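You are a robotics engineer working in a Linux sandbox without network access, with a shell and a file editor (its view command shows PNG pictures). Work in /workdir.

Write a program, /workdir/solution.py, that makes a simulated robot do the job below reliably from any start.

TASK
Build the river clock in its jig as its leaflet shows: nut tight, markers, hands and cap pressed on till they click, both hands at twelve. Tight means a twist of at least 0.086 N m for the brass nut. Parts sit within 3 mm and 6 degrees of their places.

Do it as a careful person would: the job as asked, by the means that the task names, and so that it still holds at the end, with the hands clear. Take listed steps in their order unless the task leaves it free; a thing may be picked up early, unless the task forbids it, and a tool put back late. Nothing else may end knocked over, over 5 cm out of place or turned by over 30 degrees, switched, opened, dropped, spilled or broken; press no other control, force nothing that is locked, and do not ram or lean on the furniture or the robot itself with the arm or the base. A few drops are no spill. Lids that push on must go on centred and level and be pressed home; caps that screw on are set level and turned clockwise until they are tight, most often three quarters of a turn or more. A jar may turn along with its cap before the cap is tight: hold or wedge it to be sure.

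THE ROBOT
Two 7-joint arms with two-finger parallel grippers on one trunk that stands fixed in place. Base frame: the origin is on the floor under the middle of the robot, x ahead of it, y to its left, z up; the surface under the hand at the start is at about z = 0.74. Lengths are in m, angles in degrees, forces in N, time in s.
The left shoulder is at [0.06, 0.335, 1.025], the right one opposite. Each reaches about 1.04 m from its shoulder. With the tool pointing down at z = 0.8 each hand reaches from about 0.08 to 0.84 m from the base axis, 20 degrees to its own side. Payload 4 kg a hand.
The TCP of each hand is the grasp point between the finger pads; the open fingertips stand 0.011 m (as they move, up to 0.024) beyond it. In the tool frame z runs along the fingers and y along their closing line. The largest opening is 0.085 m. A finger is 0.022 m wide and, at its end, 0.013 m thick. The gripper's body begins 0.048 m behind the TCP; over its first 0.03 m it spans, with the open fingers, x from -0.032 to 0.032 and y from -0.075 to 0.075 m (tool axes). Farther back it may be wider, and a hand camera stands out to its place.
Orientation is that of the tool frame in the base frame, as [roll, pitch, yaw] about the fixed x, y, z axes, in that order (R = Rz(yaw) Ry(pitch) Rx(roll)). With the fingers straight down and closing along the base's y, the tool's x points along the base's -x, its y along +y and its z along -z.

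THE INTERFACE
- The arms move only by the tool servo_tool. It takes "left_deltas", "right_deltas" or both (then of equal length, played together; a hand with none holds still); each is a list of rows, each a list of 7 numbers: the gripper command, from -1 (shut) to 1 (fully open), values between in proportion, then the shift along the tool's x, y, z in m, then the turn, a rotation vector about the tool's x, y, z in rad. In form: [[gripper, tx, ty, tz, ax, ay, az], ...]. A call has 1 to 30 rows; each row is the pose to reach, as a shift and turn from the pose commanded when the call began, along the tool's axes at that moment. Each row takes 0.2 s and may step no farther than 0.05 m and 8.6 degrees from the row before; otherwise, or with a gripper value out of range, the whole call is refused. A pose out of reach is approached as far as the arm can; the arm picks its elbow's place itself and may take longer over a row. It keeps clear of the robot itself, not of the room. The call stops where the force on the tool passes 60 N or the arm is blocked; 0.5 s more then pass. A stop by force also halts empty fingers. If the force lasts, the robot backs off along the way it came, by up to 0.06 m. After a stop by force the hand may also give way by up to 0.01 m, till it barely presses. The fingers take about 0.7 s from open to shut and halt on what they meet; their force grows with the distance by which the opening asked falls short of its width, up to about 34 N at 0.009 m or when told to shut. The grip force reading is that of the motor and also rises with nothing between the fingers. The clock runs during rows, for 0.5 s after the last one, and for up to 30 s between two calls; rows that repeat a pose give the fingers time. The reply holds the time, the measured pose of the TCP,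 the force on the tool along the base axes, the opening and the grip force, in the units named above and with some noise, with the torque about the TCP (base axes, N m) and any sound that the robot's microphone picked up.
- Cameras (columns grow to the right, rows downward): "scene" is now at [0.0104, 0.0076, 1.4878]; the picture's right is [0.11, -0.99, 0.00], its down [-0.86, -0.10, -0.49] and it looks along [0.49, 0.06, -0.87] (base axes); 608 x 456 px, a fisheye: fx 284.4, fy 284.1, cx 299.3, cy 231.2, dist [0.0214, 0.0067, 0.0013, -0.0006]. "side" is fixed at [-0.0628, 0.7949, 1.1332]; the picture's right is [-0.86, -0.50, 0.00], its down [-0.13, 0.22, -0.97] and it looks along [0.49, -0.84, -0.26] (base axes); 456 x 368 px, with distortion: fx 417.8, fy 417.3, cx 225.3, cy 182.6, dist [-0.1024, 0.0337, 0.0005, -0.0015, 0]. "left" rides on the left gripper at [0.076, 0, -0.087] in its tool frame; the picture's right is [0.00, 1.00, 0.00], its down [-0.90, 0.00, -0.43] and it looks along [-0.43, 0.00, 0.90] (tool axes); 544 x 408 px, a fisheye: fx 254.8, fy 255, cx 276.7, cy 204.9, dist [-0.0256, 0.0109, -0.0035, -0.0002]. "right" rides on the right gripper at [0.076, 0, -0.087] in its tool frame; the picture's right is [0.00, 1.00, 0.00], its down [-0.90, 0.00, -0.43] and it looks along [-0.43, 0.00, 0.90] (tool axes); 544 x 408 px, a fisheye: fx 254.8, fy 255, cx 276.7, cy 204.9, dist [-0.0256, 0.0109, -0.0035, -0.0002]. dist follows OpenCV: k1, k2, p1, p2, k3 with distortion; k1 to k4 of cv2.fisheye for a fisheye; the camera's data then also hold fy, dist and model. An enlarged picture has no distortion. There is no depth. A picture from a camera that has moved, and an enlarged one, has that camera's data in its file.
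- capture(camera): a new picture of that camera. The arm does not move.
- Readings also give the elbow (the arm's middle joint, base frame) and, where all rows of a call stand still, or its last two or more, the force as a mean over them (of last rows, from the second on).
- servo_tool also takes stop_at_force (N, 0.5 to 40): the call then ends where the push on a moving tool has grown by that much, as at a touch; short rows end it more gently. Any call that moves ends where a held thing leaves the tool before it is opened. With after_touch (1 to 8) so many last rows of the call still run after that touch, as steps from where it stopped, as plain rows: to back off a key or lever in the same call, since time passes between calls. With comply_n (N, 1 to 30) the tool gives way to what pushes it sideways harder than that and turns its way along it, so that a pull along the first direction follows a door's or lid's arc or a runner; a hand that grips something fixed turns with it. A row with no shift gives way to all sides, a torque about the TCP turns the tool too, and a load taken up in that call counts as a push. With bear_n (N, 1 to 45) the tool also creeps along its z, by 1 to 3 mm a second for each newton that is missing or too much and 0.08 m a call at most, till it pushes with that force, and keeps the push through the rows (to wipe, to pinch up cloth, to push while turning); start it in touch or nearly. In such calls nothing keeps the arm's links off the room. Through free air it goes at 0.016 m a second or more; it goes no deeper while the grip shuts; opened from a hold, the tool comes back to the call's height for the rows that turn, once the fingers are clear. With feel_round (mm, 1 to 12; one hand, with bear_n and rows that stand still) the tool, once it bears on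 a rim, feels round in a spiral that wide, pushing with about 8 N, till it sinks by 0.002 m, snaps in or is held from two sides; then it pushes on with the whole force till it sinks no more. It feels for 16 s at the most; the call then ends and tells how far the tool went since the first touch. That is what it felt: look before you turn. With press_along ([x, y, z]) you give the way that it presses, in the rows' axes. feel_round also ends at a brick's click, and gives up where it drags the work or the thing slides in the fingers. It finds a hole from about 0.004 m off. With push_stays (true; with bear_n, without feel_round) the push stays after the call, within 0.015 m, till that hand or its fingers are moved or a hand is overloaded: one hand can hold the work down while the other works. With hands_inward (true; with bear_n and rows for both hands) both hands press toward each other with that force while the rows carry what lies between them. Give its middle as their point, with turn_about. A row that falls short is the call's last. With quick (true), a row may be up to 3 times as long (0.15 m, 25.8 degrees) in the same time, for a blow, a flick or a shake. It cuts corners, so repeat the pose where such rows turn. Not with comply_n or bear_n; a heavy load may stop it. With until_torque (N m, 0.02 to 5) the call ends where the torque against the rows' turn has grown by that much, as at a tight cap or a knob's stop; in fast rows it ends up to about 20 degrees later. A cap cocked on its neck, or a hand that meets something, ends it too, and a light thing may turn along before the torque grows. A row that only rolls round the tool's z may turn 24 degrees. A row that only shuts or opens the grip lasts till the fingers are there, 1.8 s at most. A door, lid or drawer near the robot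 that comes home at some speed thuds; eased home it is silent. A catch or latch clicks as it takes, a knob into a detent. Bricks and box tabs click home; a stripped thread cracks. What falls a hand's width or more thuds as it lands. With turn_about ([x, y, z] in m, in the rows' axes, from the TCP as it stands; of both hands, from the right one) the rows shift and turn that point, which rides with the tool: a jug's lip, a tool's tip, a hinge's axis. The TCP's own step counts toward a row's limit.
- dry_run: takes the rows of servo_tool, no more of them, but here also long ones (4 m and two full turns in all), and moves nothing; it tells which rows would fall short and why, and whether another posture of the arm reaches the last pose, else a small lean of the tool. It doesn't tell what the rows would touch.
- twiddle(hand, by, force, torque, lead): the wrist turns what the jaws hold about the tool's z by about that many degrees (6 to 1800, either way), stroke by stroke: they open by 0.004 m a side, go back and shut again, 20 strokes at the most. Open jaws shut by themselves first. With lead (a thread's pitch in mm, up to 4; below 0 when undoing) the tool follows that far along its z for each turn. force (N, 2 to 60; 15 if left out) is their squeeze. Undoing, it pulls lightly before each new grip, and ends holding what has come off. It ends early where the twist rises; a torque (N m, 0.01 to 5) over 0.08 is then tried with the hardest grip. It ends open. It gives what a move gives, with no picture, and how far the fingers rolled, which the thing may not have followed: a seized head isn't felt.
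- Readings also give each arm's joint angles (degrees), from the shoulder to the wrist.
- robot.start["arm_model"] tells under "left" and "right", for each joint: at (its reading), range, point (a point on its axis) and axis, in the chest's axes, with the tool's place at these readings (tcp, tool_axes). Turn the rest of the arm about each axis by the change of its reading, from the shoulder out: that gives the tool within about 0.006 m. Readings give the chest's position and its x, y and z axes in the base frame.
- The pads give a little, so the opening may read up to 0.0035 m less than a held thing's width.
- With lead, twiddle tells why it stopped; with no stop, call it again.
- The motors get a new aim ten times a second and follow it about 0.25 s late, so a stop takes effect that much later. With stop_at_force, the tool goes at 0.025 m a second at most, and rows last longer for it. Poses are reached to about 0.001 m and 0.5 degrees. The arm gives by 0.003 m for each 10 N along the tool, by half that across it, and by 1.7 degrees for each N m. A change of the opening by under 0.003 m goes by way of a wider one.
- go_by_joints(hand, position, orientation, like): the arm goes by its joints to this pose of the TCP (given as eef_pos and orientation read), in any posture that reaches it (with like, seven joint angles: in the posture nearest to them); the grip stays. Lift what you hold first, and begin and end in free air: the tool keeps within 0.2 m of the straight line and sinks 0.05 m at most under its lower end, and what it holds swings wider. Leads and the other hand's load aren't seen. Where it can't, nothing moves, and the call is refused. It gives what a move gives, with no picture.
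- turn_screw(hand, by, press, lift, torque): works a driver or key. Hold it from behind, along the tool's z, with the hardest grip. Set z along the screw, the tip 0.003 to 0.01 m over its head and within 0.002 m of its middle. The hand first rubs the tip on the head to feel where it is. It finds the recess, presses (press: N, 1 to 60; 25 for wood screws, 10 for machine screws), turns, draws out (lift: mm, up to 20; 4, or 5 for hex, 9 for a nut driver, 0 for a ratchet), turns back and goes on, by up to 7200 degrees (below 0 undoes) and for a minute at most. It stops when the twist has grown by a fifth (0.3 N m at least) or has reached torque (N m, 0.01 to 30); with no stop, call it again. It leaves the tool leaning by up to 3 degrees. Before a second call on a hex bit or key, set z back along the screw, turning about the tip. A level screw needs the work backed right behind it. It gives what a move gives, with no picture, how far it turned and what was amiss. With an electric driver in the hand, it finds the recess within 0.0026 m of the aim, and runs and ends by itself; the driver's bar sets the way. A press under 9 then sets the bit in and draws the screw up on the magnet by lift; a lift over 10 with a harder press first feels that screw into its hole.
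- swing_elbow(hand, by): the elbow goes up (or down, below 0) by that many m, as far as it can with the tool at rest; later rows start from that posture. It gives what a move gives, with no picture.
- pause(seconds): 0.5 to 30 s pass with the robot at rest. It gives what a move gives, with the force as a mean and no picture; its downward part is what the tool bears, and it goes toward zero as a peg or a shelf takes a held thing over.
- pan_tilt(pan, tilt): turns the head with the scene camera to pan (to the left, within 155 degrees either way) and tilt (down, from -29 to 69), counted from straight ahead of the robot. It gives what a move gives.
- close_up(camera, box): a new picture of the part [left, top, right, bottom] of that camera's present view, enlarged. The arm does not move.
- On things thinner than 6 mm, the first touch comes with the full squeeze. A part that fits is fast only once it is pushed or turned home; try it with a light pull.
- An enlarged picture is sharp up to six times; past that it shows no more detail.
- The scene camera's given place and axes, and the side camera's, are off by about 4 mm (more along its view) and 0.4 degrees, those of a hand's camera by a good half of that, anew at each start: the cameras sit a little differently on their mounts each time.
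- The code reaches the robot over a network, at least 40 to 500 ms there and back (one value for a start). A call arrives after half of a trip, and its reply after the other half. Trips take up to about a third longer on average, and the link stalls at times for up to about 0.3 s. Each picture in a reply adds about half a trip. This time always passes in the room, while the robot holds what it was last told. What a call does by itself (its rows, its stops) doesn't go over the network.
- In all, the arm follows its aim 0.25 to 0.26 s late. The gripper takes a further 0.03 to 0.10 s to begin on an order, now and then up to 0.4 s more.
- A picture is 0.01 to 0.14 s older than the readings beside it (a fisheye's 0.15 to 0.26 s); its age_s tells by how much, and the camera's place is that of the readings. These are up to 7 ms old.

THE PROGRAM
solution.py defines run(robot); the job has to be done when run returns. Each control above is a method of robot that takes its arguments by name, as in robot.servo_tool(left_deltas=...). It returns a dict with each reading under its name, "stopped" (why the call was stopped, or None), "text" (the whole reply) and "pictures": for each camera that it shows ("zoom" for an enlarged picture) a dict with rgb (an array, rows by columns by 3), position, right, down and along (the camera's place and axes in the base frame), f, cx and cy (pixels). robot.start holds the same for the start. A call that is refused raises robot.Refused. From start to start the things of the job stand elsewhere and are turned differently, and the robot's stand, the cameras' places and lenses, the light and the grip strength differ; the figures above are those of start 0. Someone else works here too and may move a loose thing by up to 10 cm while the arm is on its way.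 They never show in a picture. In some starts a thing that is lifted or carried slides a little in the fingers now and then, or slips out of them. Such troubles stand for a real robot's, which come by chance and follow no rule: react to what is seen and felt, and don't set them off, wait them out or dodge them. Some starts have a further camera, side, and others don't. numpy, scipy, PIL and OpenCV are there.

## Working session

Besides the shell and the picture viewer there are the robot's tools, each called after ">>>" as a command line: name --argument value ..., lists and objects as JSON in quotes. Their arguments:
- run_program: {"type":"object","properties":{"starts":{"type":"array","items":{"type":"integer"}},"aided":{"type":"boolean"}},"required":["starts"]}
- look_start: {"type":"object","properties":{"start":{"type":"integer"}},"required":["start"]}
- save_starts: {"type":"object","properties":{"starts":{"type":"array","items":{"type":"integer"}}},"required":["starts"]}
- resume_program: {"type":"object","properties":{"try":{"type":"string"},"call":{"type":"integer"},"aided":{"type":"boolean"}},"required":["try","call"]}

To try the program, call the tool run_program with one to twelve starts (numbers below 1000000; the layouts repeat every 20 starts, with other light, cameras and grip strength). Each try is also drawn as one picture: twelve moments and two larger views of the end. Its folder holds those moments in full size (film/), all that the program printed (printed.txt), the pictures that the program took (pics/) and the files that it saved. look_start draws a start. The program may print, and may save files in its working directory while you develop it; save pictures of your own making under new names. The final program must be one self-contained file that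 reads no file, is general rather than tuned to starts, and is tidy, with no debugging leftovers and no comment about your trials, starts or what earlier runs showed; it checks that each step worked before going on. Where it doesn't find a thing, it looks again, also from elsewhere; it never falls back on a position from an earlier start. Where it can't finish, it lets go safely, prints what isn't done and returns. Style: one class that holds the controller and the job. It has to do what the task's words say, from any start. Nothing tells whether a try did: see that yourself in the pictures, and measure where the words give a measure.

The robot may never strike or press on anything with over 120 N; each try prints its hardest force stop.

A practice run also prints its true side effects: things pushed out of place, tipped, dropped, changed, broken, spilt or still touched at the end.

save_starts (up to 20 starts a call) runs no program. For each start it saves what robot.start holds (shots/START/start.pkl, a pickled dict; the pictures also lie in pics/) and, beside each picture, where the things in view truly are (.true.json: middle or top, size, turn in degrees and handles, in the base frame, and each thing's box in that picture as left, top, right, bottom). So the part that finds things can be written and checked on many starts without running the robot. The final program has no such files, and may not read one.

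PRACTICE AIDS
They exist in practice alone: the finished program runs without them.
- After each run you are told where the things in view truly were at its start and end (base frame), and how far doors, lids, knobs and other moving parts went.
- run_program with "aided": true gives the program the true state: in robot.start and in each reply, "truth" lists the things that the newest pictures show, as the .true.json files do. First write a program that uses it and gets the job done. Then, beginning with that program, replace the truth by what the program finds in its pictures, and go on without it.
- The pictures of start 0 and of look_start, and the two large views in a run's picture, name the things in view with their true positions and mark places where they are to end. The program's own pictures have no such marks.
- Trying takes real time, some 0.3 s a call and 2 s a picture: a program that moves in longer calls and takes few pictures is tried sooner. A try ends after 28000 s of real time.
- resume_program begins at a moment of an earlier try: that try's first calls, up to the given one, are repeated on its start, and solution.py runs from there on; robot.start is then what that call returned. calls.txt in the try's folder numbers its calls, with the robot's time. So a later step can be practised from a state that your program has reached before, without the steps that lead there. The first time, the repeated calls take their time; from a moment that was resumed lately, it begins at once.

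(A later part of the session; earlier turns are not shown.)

View /tmp/m.png

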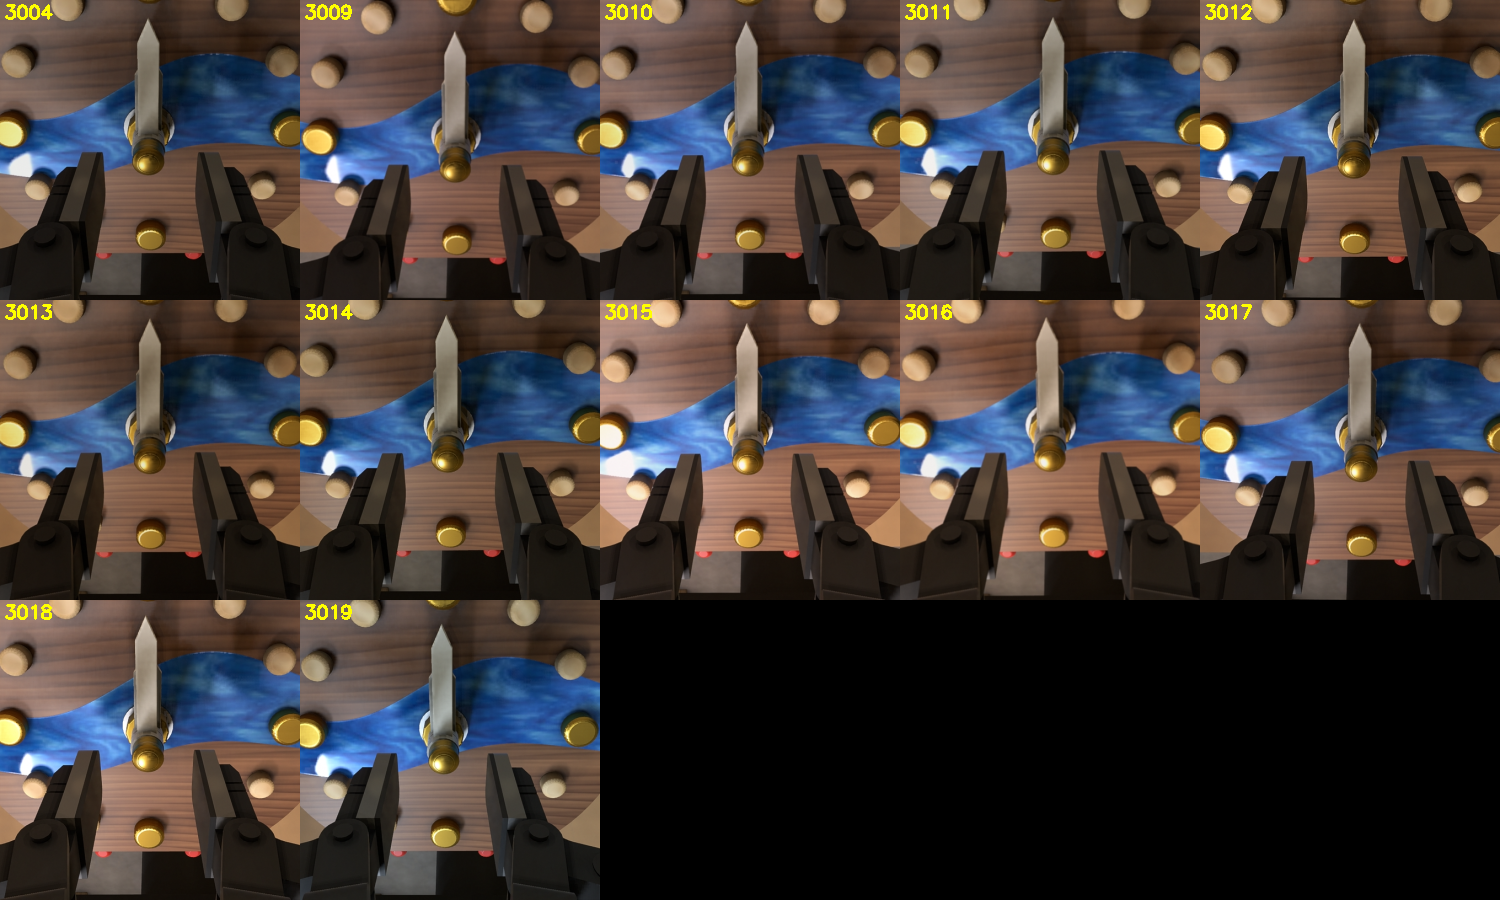

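```bash
cd /workdir && ls runs/061_start3015 && head -5 runs/061_start3015/calls.txt | cut -c1-300 && grep -c -i "click" runs/061_start30*/calls.txt; grep -i "twiddle" runs/061_start3015/calls.txt | cut -c1-400; grep -n "TIGHT\|NUT_TORQUE\|def tighten" -A0 solution.py
```

```text
calls.txt
film
film.png
pics
printed.txt
solution.py
1 2.9 s go_by_joints
2 7.5 s go_by_joints
3 9.0 s pan_tilt
4 9.2 s capture
5 9.6 s close_up
runs/061_start3004/calls.txt:0
runs/061_start3009/calls.txt:0
runs/061_start3010/calls.txt:0
runs/061_start3011/calls.txt:0
runs/061_start3012/calls.txt:0
runs/061_start3013/calls.txt:0
runs/061_start3014/calls.txt:0
runs/061_start3015/calls.txt:0
runs/061_start3016/calls.txt:0
runs/061_start3017/calls.txt:0
runs/061_start3018/calls.txt:0
runs/061_start3019/calls.txt:0
185 401.8 s twiddle
187 434.6 s twiddle
189 466.8 s twiddle
191 499.5 s twiddle
193 531.7 s twiddle
195 560.2 s twiddle
61:NUT_TORQUE, NUT_LEAD = 0.13, 1.0
--
1801:            reply = self.call("twiddle", hand="right", by=360, force=15, torque=NUT_TORQUE,
```

View /workdir/runs/061_start3015/film.png

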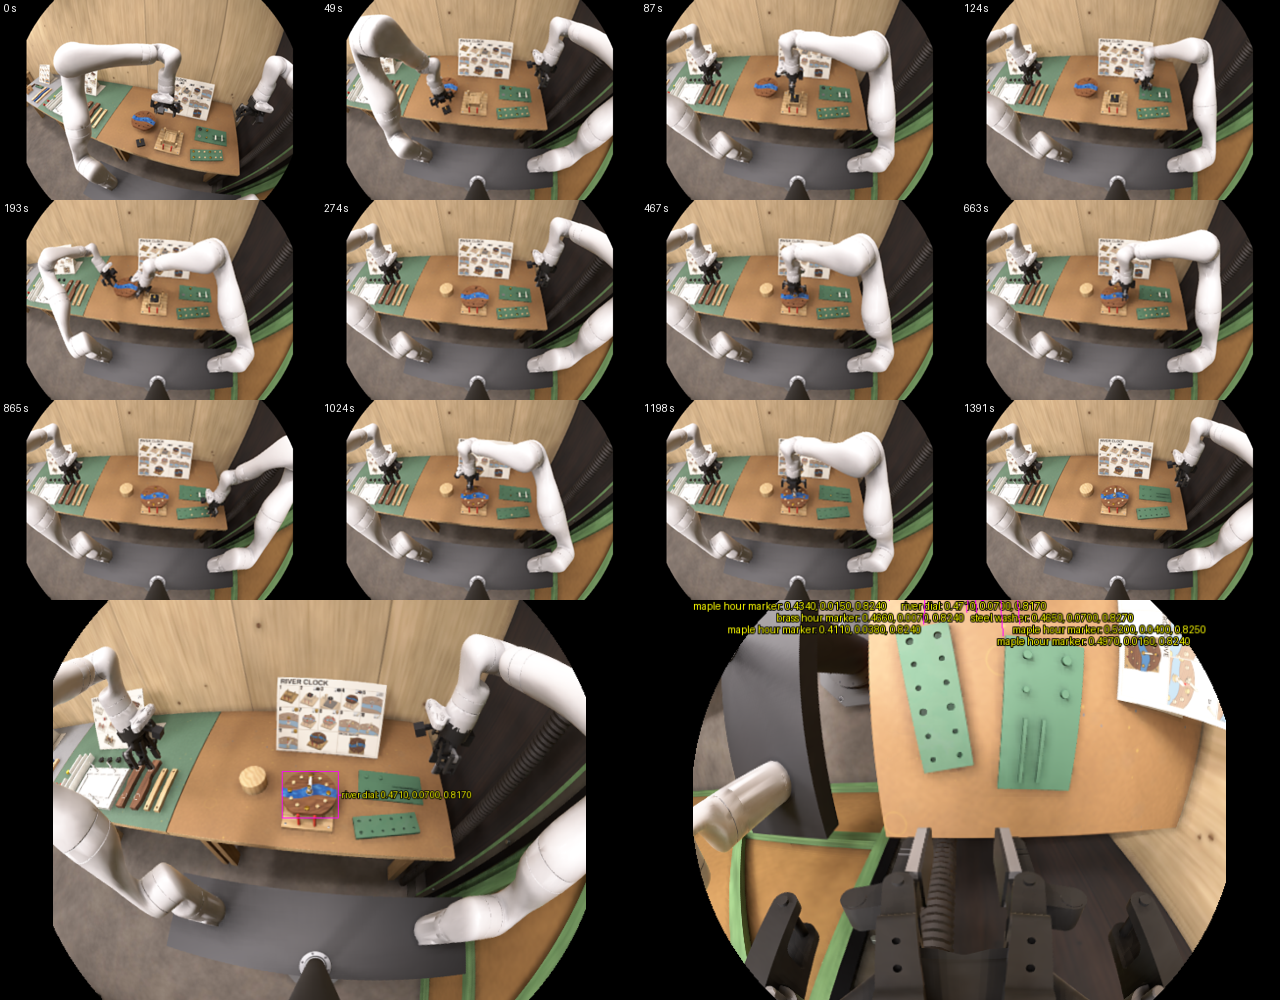

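```bash
cd /workdir && sed -n 1,12p solution.py && sed -n 1780,1991p solution.py && cmp solution.py runs/061_start3015/solution.py && echo same
```

```text
"""Build the river clock in its jig, step by step as its leaflet shows.

The left hand sets the movement and the dial, the right hand all the small parts. Things are
first spotted in a top view of the bench, then measured by fitting their outlines to close-ups
of a hand camera, and at last set home by touch. A part that slips out of the fingers is found
by what has changed in the pictures, stood up again and then set like any other.

Lengths are in m and angles in degrees. The pose of a thing is [x, y, z, yaw]; the yaw of the
jig and of the dial points to twelve o'clock. The yaw of a tool is that of its x axis.
"""

import itertools
    def start_thread(self, target):
        """Put the held nut on its thread and give it a first turn."""
        self.lower("right", self.offer(NUT, target)[0], NUT.entry)
        if self.height("right") > NUT.seat + 5.5 * MM + self.in_hand[2]:
            self.bear("right", 5, feel_round=3)
        place, turn = self.aim["right"]
        self.follow("right", line("right", [(place, turn), (place, tool(target[3] - 140))], MM),
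                    bear_n=4)
        self.anchor("right", self.pose("right")[0])
        self.grip("right", 2 * NUT.radius + 8 * MM)

    def set_nut(self):
        target = self.on_shaft(NUT, 130)
        height = NUT.seat + 3 * MM + fingertip(2 * NUT.radius)
        if self.obtain(NUT, target):
            self.start_thread(target)
        else:
            self.travel("right", at(target, height), tool(target[3] - 140), 2 * NUT.radius + 8 * MM)
        for _ in range(9):
            self.aim["right"] = (self.aim["right"][0], tool(target[3] - 140))
            self.anchor("right", at((self.pose("right")[0] + target[:3]) / 2, height))
            reply = self.call("twiddle", hand="right", by=360, force=15, torque=NUT_TORQUE,
                              lead=NUT_LEAD)
            self.aim["right"], self.gap["right"] = self.pose("right"), self.state["right_opening"]
            if "rose to the torque" in reply["text"]:
                break
            if abs(self.gap["right"] - 2 * NUT.radius - 8 * MM) > 4 * MM:
                raise RuntimeError("the fingers lost it")
        else:
            raise RuntimeError("it doesn't come tight")
        self.confirm(NUT, target)
        self.note_set(NUT, target)

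    def push(self):
        """Press on, yielding sideways, unless the part has clicked."""
        if not self.clicked:
            self.bear("right", PRESS_FORCE + 3 * min(self.failures, 4), comply_n=1.5)

    def insert(self, part, place, force=3):
        """Press the held part home and let go of it. A grip across the first frees a jam."""
        self.lower("right", place, part.entry, force)
        self.push()
        for turn in (-90, 90):
            if self.clicked or part.blade.size or self.height("right") < place[2]:
                break
            self.check_hold("right")
            self.release(part)
            self.move("right", self.aim["right"][0], yawed(turn) * self.aim["right"][1])
            self.take("right", 2 * part.radius)
            self.push()
        self.release(part)

    def press(self, part, target):
        """Press a part home with the fingertips, unless it has clicked and nothing has popped."""
        if self.popped or not self.clicked:
            gap = 2 * part.bore + MM if part.bore else 0
            seated = part.seat + part.top + fingertip(gap)
            self.travel("right", at(target, seated + 0.014), tool(target[3]), gap)
            if not self.probe("right", 0.017, 3, 1.5 * MM):
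                raise RuntimeError("it isn't in its place")
            self.push()
            if not self.clicked and abs(self.height("right") - seated) > MM:
                raise RuntimeError("it didn't click")
            self.clicked = True

    def set_marker(self, hour):
        part = marker(hour)
        hole = np.r_[at(self.axis + HOUR_RADIUS * toward(self.twelve - 30 * hour), FACE), 90]
        if self.obtain(part, hole):
            place, view = self.offer(part, hole)
            seen, score = fit(view, arc(hole_radius(hour), 0), hole, [4 * MM, 4 * MM, 0, 0], MM)
            if score > FOUND:
                place += (seen - hole)[:3]
                self.twelve += wrap(bearing(seen[:3] - self.axis) + 30 * hour - self.twelve) / 2
            self.insert(part, place)
        self.press(part, hole)
        self.note_set(part, hole)

    def check_markers(self):
        """Press the markers again if one has popped out since its step, and look at the dial."""
        for part, hole in self.mounted:
            if self.popped and part.stem:
                self.clicked = False
                with suppress(RuntimeError):
                    self.press(part, hole)
        self.popped = 0
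        self.check_dial(marked=True)

    def twelve_on_shaft(self, part):
        return self.on_shaft(part, (self.jig[3] + self.twelve) / 2)

    def blade_yaw(self, part):
        """Where the upper clock hand on the shaft points, whatever sits on its hub."""
        target = self.twelve_on_shaft(part)
        self.hover(part, target)
        view = self.look("right", target[:3], part.blade[2] + 5 * MM)
        pose, score = fit(view, blade_outline(part, BLADE_THICKNESS), target,
                          [3 * MM, 3 * MM, 0, 180], 1.5 * MM)
        if score < FOUND:
            raise RuntimeError("its blade isn't to be seen")
        return wrap(pose[3])

    def is_twelve(self, yaw):
        return max(abs(yaw - self.twelve), abs(yaw - self.jig[3])) < HAND_SLACK

    def take_hub(self, part, yaw):
        """Grip a part on the shaft; the fingertips come beside the blade of a clock hand."""
        seat, width = at(self.axis, part.seat), 2 * part.radius
        self.travel("right", at(seat, SHAFT_TIP + 0.035), tool(yaw), width + 0.011)
        if not self.descend(seat + (part.bite + fingertip(width)) * UP, tool(yaw)):
            raise RuntimeError("the fingers met something on their way down")
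        self.take("right", width)
        self.note_held(seat, seat)

    def turn_to_twelve(self, part, yaw):
        """Twist a clock hand on the shaft loose, and turn it to twelve."""
        target = self.twelve_on_shaft(part)
        twist = np.copysign(LOOSENING_TWIST, target[3] - yaw)
        self.take_hub(part, yaw)
        self.move("right", self.aim["right"][0], tool(yaw + twist))
        for _ in range(3):  # The blade has some play between the fingers.
            self.straighten(part, target)
        if self.popped:  # This presses on the hand below.
            self.push()
        self.release(part)

    def set_hand(self, part):
        target = self.twelve_on_shaft(part)
        if self.obtain(part, target):
            self.insert(part, self.offer(part, target)[0], 5)
        for _ in range(4):
            self.press(part, target)
            self.confirm(part, target)
            yaw = self.blade_yaw(part)
            if self.is_twelve(yaw):
                return self.note_set(part, target)
            self.turn_to_twelve(part, yaw)
        raise RuntimeError("it doesn't point to twelve")

    def set_cap(self):
        target = self.on_shaft(CAP, 90)
        if self.obtain(CAP, target):
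            self.insert(CAP, self.offer(CAP, target)[0])
        self.press(CAP, target)
        self.confirm(CAP, target)
        self.note_set(CAP, target)

    def check_hands(self):
        """Look at the upper hand once more, and press on again what has popped off the shaft."""
        self.clicked = True
        yaw = self.blade_yaw(MINUTE)
        if self.is_twelve(yaw) and not self.popped:
            return
        if self.failures < 3:
            if not self.is_twelve(yaw):
                self.turn_to_twelve(MINUTE, yaw)
            self.take_hub(HOUR, self.twelve)
            self.release(HOUR)
            self.press(CAP, self.on_shaft(CAP, 90))
        raise RuntimeError("a hand may be loose or askew")

    # --- The job ---------------------------------------------------------------------------------

    def steps(self):
        return [
            ("finding the jig", self.prepare),
            ("movement", self.set_movement),
            ("rubber washer", partial(self.set_washer, RUBBER)),
            ("dial", self.set_dial),
            ("steel washer", partial(self.set_washer, STEEL)),
            ("nut", self.set_nut),
            ("dial check", self.check_dial),
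            *((f"marker {hour}", partial(self.set_marker, hour))
              for hour in (12, 3, 6, 9, 4, 5, 7, 8, 10, 11, 1, 2)),
            ("marker check", self.check_markers),
            ("hour hand", partial(self.set_hand, HOUR)),
            ("minute hand", partial(self.set_hand, MINUTE)),
            ("cap", self.set_cap),
            ("hand check", self.check_hands),
        ]

    def attempt(self, name, step):
        """Do a step, anew if it goes wrong; whether it worked."""
        self.begin_step()
        for _ in range(TRIES):
            try:
                self.unhand()
                step()
                return True
            except (RuntimeError, self.robot.Refused) as trouble:
                print(f"{name}: {trouble}")
                self.failures += 1
        return False

    def clear_away(self, hand):
        self.put_back(hand)
        self.park(hand)

    def build(self):
        steps = self.steps()
        while steps and self.attempt(*steps[0]):
            steps.pop(0)
        for hand in ("right", "left"):
            self.attempt(f"clearing the {hand} hand", partial(self.clear_away, hand))
        if steps:
            print("Not done:", ", ".join(name for name, _ in steps))
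        else:
            print("The clock is built.")


def run(robot):
    ClockBuilder(robot).build()
same
```

```bash
cd /workdir && tail -75 runs/061_start3015/calls.txt | awk '{printf "%s:%s:%s  ", $1,$2,$4} END {print ""}'; ls runs/061_start3015/pics/*.png | tail -22; cat /tmp/seq.py; grep -n "didn't go down to its seat" -B28 -A6 solution.py
```

```text
511:1219.1:servo_tool  512:1219.4:close_up  513:1222.2:servo_tool  514:1222.4:close_up  515:1224.4:servo_tool  516:1225.3:go_by_joints  517:1230.9:servo_tool  518:1232.1:servo_tool  519:1232.3:close_up  520:1235.0:servo_tool  521:1236.0:go_by_joints  522:1238.0:servo_tool  523:1239.0:go_by_joints  524:1240.9:servo_tool  525:1242.5:servo_tool  526:1244.0:servo_tool  527:1245.0:go_by_joints  528:1250.5:servo_tool  529:1250.8:close_up  530:1252.7:servo_tool  531:1256.5:servo_tool  532:1257.5:go_by_joints  533:1261.2:servo_tool  534:1262.2:go_by_joints  535:1268.1:servo_tool  536:1269.1:go_by_joints  537:1270.1:go_by_joints  538:1281.2:servo_tool  539:1282.1:go_by_joints  540:1285.9:servo_tool  541:1286.9:go_by_joints  542:1304.2:servo_tool  543:1305.2:go_by_joints  544:1306.2:go_by_joints  545:1312.9:servo_tool  546:1313.9:go_by_joints  547:1317.6:servo_tool  548:1318.6:go_by_joints  549:1325.3:servo_tool  550:1326.3:go_by_joints  551:1327.8:servo_tool  552:1328.8:go_by_joints  553:1331.9:servo_tool  554:1335.6:servo_tool  555:1336.7:servo_tool  556:1339.1:servo_tool  557:1340.7:servo_tool  558:1341.7:go_by_joints  559:1344.6:servo_tool  560:1344.9:close_up  561:1347.8:servo_tool  562:1348.0:close_up  563:1353.2:servo_tool  564:1353.5:close_up  565:1356.3:servo_tool  566:1357.4:servo_tool  567:1359.0:servo_tool  568:1360.0:go_by_joints  569:1362.2:servo_tool  570:1362.4:close_up  571:1364.3:servo_tool  572:1368.1:servo_tool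  573:1369.1:go_by_joints  574:1372.8:servo_tool  575:1373.9:go_by_joints  576:1375.0:servo_tool  577:1376.4:servo_tool  578:1377.4:go_by_joints  579:1379.4:servo_tool  580:1379.6:close_up  581:1384.6:servo_tool  582:1384.9:close_up  583:1386.9:servo_tool  584:1387.9:go_by_joints  585:1391.3:servo_tool  
runs/061_start3015/pics/508_zoom.png
runs/061_start3015/pics/510_zoom.png
runs/061_start3015/pics/511_zoom.png
runs/061_start3015/pics/512_zoom.png
runs/061_start3015/pics/514_zoom.png
runs/061_start3015/pics/516_zoom.png
runs/061_start3015/pics/519_zoom.png
runs/061_start3015/pics/526_zoom.png
runs/061_start3015/pics/535_zoom.png
runs/061_start3015/pics/537_zoom.png
runs/061_start3015/pics/541_zoom.png
runs/061_start3015/pics/552_zoom.png
runs/061_start3015/pics/566_zoom.png
runs/061_start3015/pics/568_zoom.png
runs/061_start3015/pics/573_zoom.png
runs/061_start3015/pics/583_zoom.png
runs/061_start3015/pics/616_zoom.png
runs/061_start3015/pics/618_zoom.png
runs/061_start3015/pics/620_zoom.png
runs/061_start3015/pics/626_zoom.png
runs/061_start3015/pics/636_zoom.png
runs/061_start3015/pics/638_zoom.png
import sys,glob,cv2,numpy as np
d,a,b=sys.argv[1],int(sys.argv[2]),int(sys.argv[3]); S=int(sys.argv[4]) if len(sys.argv)>4 else 220; W=1540//S
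fs=sorted(glob.glob(f'/workdir/runs/{d}/pics/*_zoom.png'),key=lambda s:int(s.split('/')[-1].split('_')[0]))[a:b or None]
ims=[]
for f in fs:
    im=cv2.resize(cv2.imread(f),(S,S),interpolation=cv2.INTER_AREA); cv2.putText(im,f.split('/')[-1].split('_')[0],(4,18),0,0.6,(0,255,255),2); ims.append(im)
while len(ims)%W: ims.append(ims[0]*0)
cv2.imwrite('/tmp/m.png',np.vstack([np.hstack(ims[i:i+W]) for i in range(0,len(ims),W)]))
929-        way = {"press_along": turn.inv().apply(-UP).tolist()} if abs(lean_of(turn)) > 3 else {}
930-        if not self.follow(hand, [self.aim[hand]] * 15, bear_n=force, **way, **options) or options:
931-            place = self.pose(hand)[0]
932-        self.anchor(hand, at(place, self.height(hand)))
933-
934-    def descend(self, place, turn):
935-        """Set the right TCP on a place, at just the right height; False if it met something."""
936-        for again in range(5):
937-            if again:
938-                self.anchor("right", place + 3 * MM * UP)
939-            if not self.settle("right", place, turn, stop_at_force=4):
940-                return False
941-            if np.linalg.norm((self.pose("right")[0] - place) * [0.4, 0.4, 1]) < 0.8 * MM:
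942-                break
943-        return True
944-
945-    def lower(self, hand, place, entry, force=3):
946-        """Bring the TCP down to within entry of a place, feeling for the way where held up."""
947-        clicked, start = self.clicked, self.aim[hand][0]
948-        self.move(hand, at(place, start[2] - 8 * MM), step=3 * MM)
949-        tries, options = 5, {}
950-        while self.height(hand) > place[2] + entry and self.clicked == clicked:
951-            before = self.height(hand)
952-            self.bear(hand, force, **options)
953-            self.check_hold(hand)
954-            held_up = before - self.height(hand) < 2 * MM
955-            tries -= held_up
956-            if tries < 0:
957:                raise RuntimeError("it didn't go down to its seat")
958-            if held_up and options:
959-                self.anchor(hand, at(place, self.height(hand) + 2 * MM))
960-            options = {"feel_round": 3} if held_up else {}
961-
962-    def take(self, hand, width=None, shut=0):
963-        """Shut the fingers, fully or to a gap, on a thing, or on a thing of that width."""
--
1316-        swing = np.sin(rows * np.pi / 3)
1317-        self.carry([self.clasp + [*at(width * out * toward(6 * row), -depth * row / len(rows)),
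1318-                                  twist * out, 0] for row, out in zip(rows, swing)])
1319-
1320-    def lower_dial(self, dial):
1321-        """Bring the dial down, clear of the pins; return its pose and whether it is threaded."""
1322-        step = THREAD_TOP + DIAL_THICKNESS
1323-        self.carry_by(2 * MM, z=step + 5 * MM - dial[2])
1324-        dial[2], held_up, threaded = step + 5 * MM, False, False
1325-        while dial[2] > FACE + 3 * MM and dial[2] - self.clasp[2] < DIAL_THICKNESS + 0.02:
1326-            depth = min(0.011, dial[2] - FACE + 2 * MM)
1327-            self.sway_down(depth, 3 * MM * (held_up or not threaded), threaded)
1328-            before, dial = dial[2], dial - [0, 0, depth, 0]
1329-            with suppress(RuntimeError):
1330-                dial = self.see_dial(dial + [0, 0, depth / 2, 0], 3 * MM)
1331-            held_up = before - dial[2] < depth / 2
1332-            if not threaded and dial[2] < step - 3 * MM:
1333-                self.carry_by(MM, *PIN_ROOM * toward(self.jig[3])[:2])
1334-                threaded = True
1335-        return dial, threaded
1336-
1337-    def set_dial(self):
1338-        try:
1339-            home = self.fetch_dial()
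1340-            dial, threaded = self.lower_dial(self.align_dial(home))
1341-            if not threaded:
1342-                dial = self.carry_dial(dial, home)
1343-                self.carry_by(3 * MM, z=max(home[2] - dial[2], BENCH + 0.012 - self.clasp[2]))
1344:                raise RuntimeError("it didn't go down to its seat")
1345-        finally:
1346-            if self.clasp is not None:
1347-                self.unclasp()
1348-            self.views = []
1349-        self.park("left")
1350-        for _ in range(3):
```

```bash
cd /workdir && python3 /tmp/seq.py 061_start3015 -12 0 380
```

```text
(no output)
```

View /tmp/m.png

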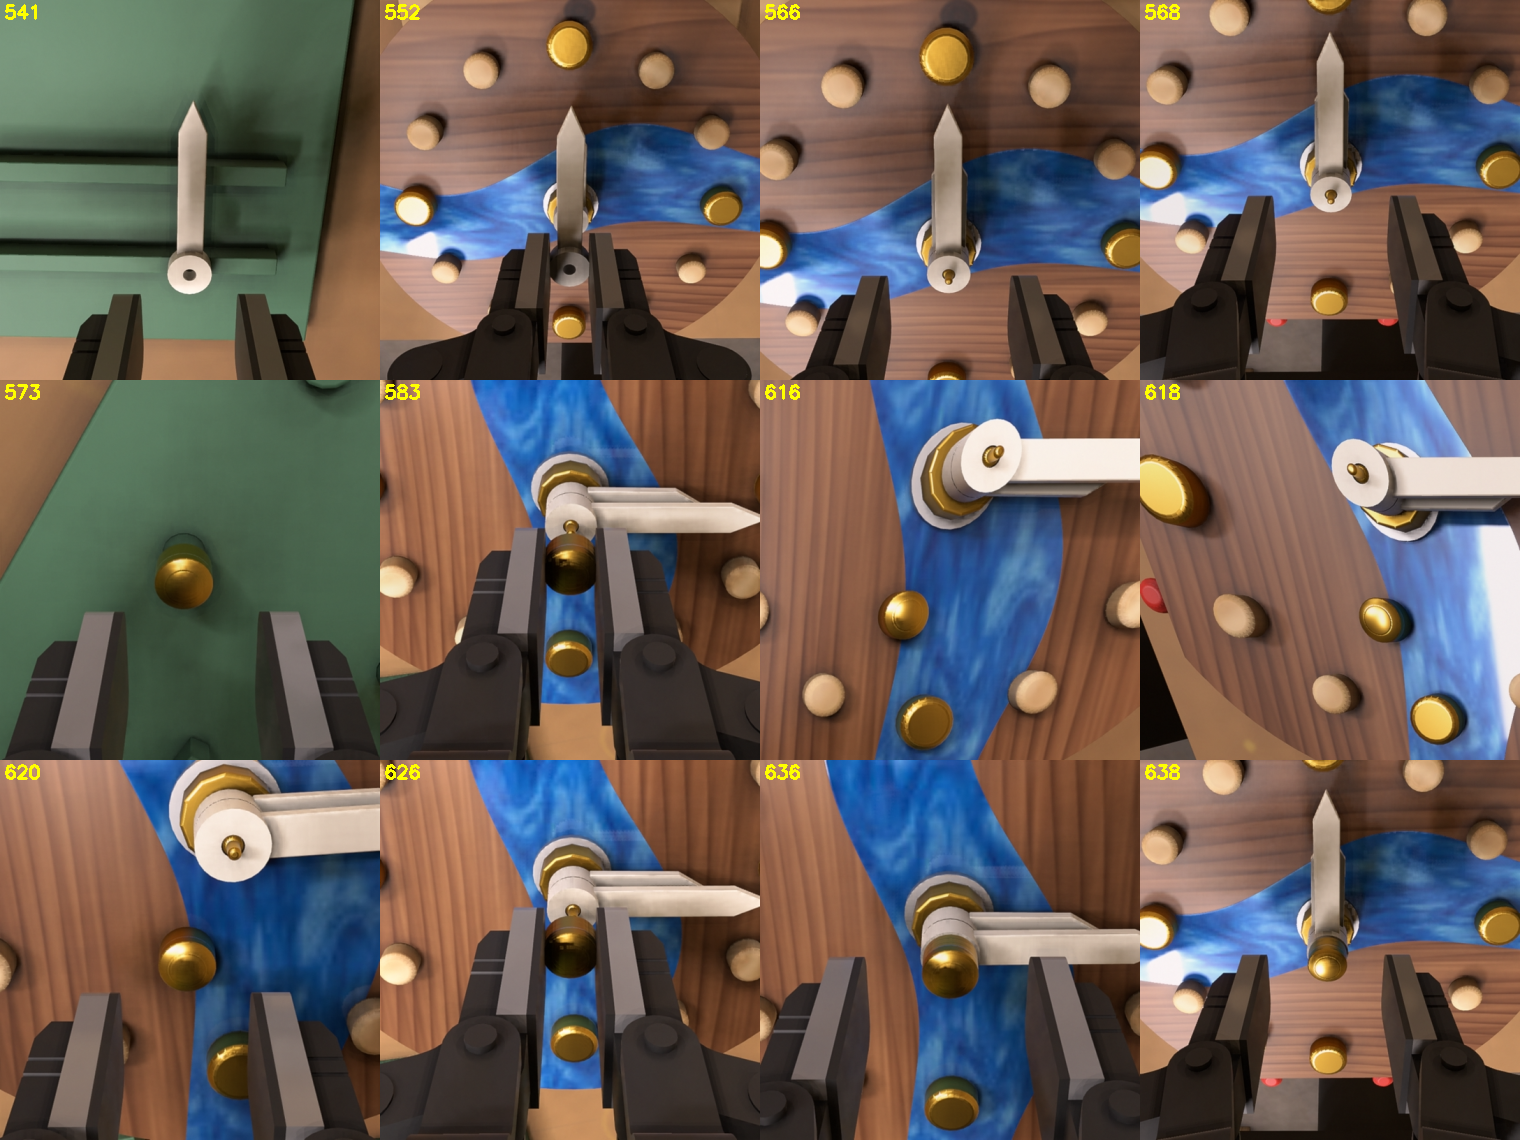

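```bash
cd /workdir && python3 /tmp/seq.py 061_start3013 4 32 220 && cp /tmp/m.png /tmp/a.png && python3 /tmp/seq.py 061_start3016 -21 0 220 && cp /tmp/m.png /tmp/b.png; grep -n "the fingers missed it" -B14 -A4 solution.py
```

```text
956-            if tries < 0:
957-                raise RuntimeError("it didn't go down to its seat")
958-            if held_up and options:
959-                self.anchor(hand, at(place, self.height(hand) + 2 * MM))
960-            options = {"feel_round": 3} if held_up else {}
961-
962-    def take(self, hand, width=None, shut=0):
963-        """Shut the fingers, fully or to a gap, on a thing, or on a thing of that width."""
964-        gap, self.shut[hand] = self.gap[hand], shut
965-        self.grip(hand, shut)
966-        self.taken_from[hand] = (self.pose(hand), gap)
967-        self.width[hand] = width or self.state[f"{hand}_opening"]
968-        if not self.holds(hand):
969-            self.grip(hand, gap)
970:            raise RuntimeError("the fingers missed it")
971-
972-    def unhand(self):
973-        """Open fingers that have lost their part and shut on something else, like the shaft."""
974-        for hand in PARKING:
```

View /tmp/a.png

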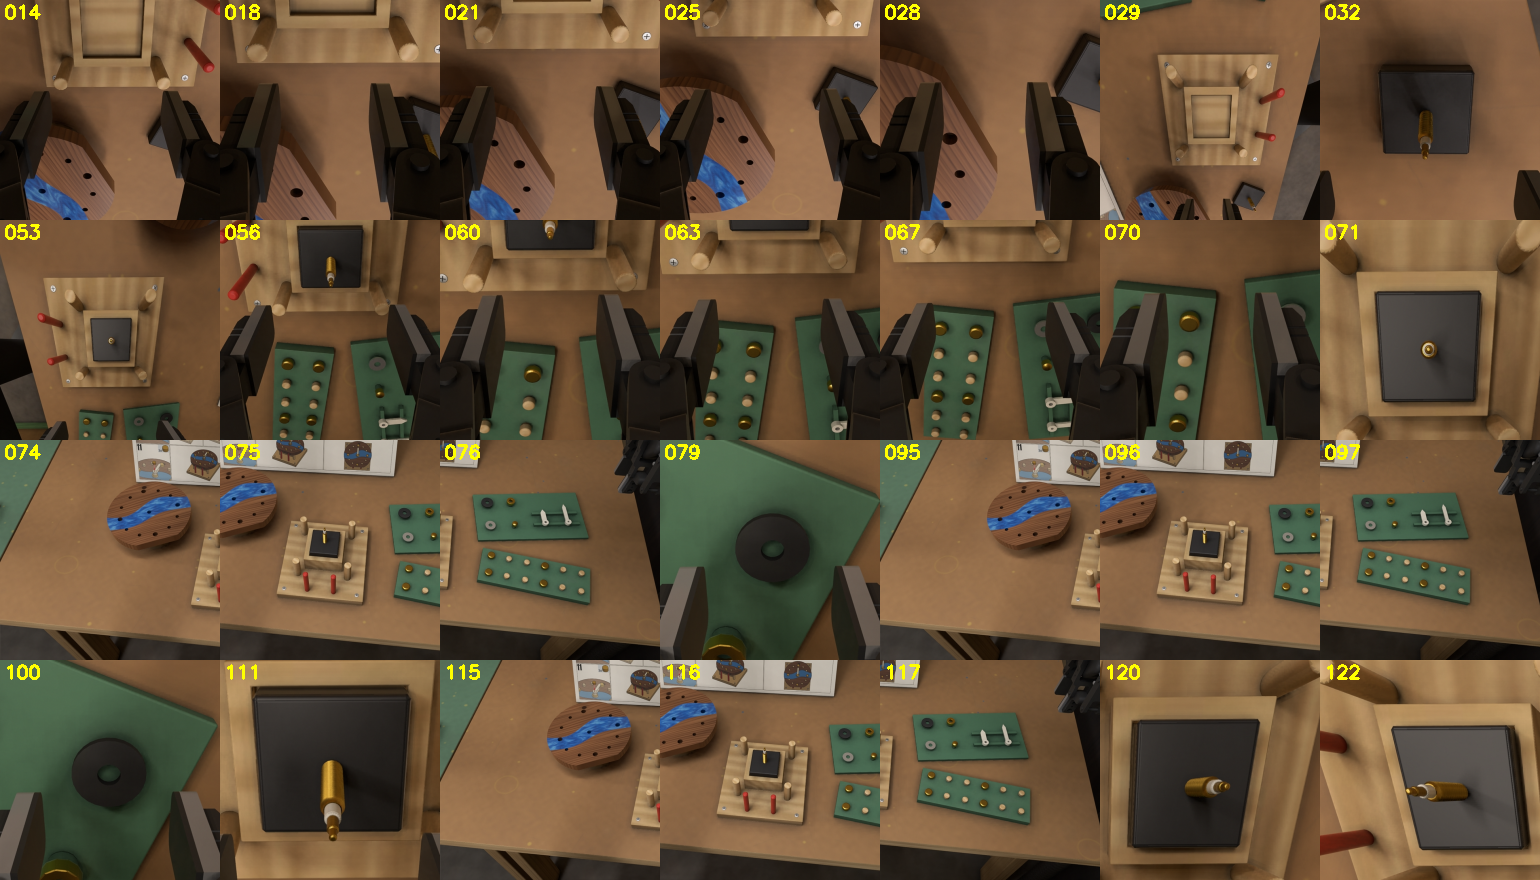

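View /tmp/b.png

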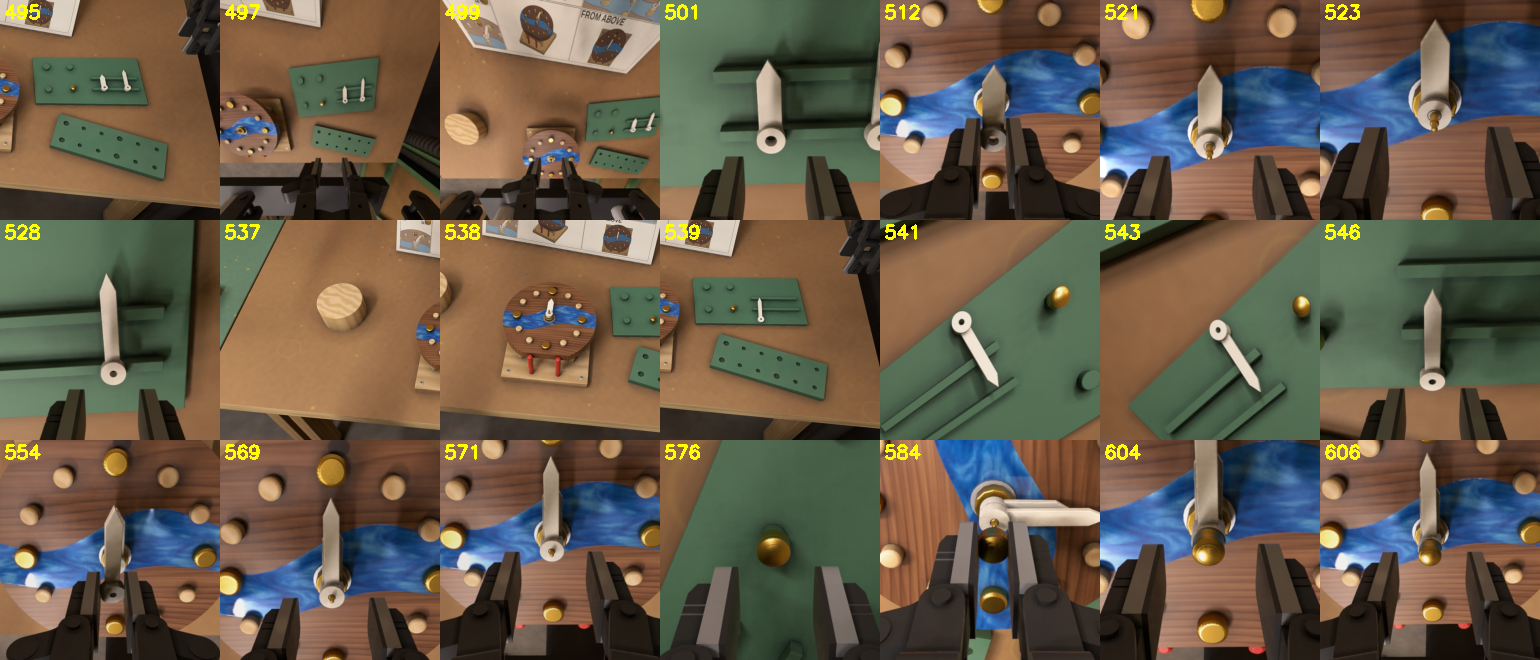

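```bash
cd /workdir && python3 - <<'E'
import cv2,numpy as np
fs=['runs/061_start3016/pics/584_zoom.png','runs/061_start3015/pics/583_zoom.png','runs/061_start3016/pics/571_zoom.png','runs/061_start3015/pics/568_zoom.png','runs/061_start3016/pics/546_zoom.png','runs/061_start3016/pics/528_zoom.png']
ims=[]
for f in fs:
    im=cv2.resize(cv2.imread(f),(500,500),interpolation=cv2.INTER_AREA); cv2.putText(im,f[14:18]+' '+f[-12:-9],(4,22),0,0.7,(0,255,255),2); ims.append(im)
cv2.imwrite('/tmp/m.png',np.vstack([np.hstack(ims[0::2]),np.hstack(ims[1::2])]))
E
grep -n "^HOUR\|^MINUTE\|^CAP\|BLADE_THICKNESS =" -A1 solution.py
```

```text
105:HOUR = small_part((45, 16, 0.9, 0.2), BLADE, (5.3, 29, 37.8), radius=6.7, wall=6.5, bore=2.8,
106-                  seat=95.3, bite=1, entry=4)
107:MINUTE = small_part((58, 16, 0.9, 0.2), BLADE, (3.9, 43, 51.5), radius=6.7, wall=6.5, bore=2.0,
108-                    seat=102.2, bite=1, entry=4)
109:CAP = small_part((14.5, 13, 0.45, 1.1), DOME, radius=6.3, wall=6.3, top=8, socket=1.3,
110-                 seat=108.3, bite=0.8, entry=3)
```

View /tmp/m.png

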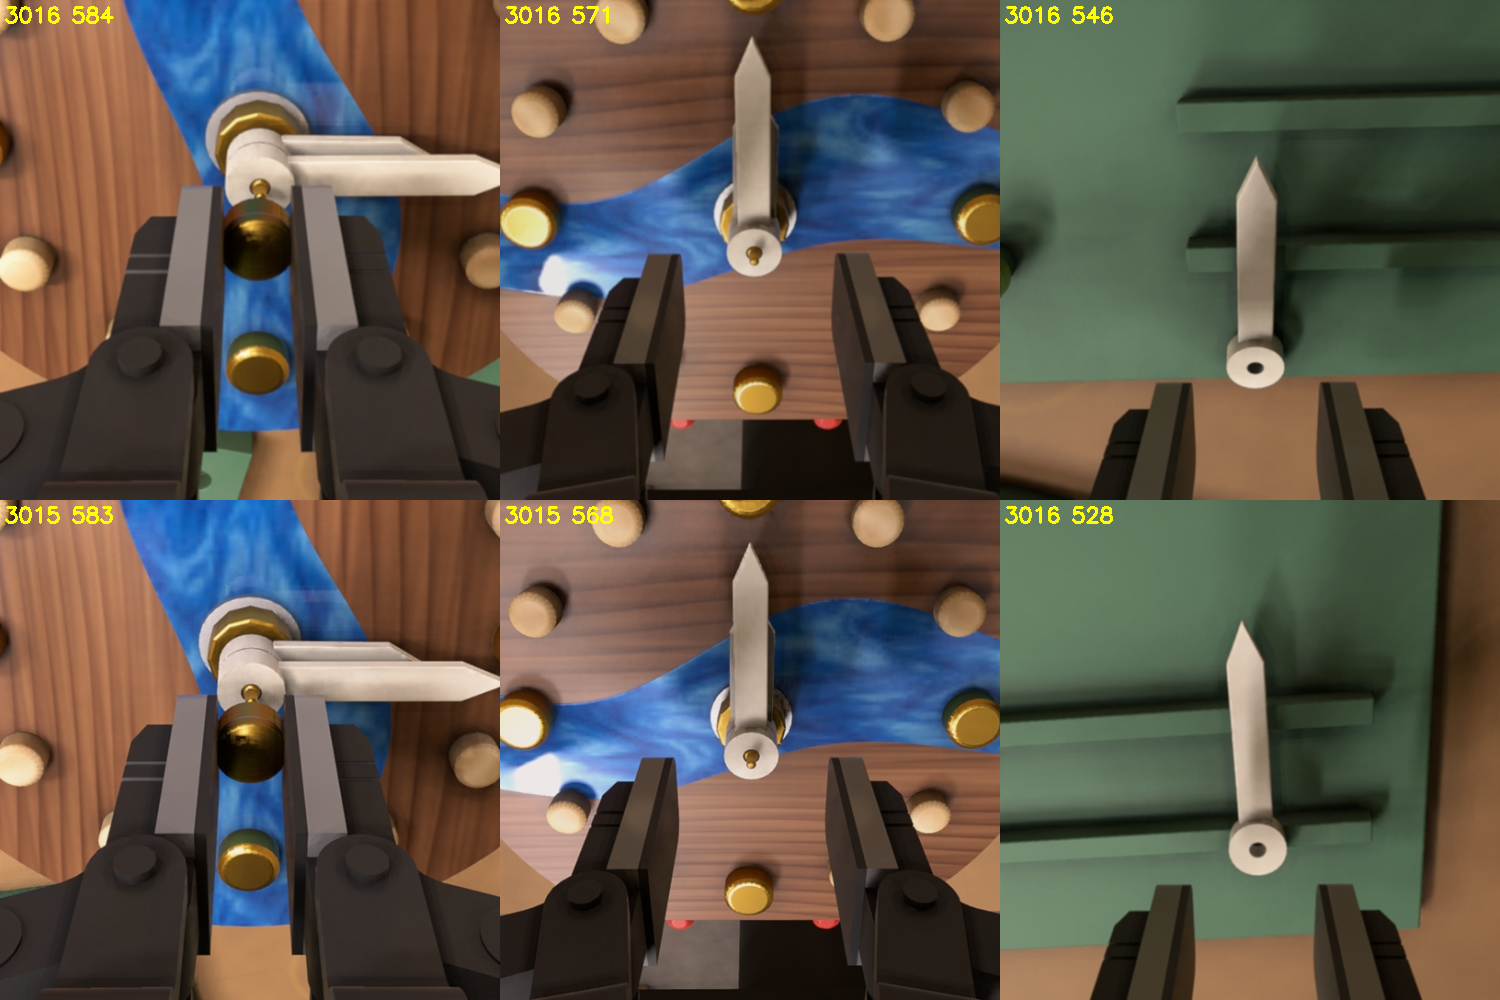

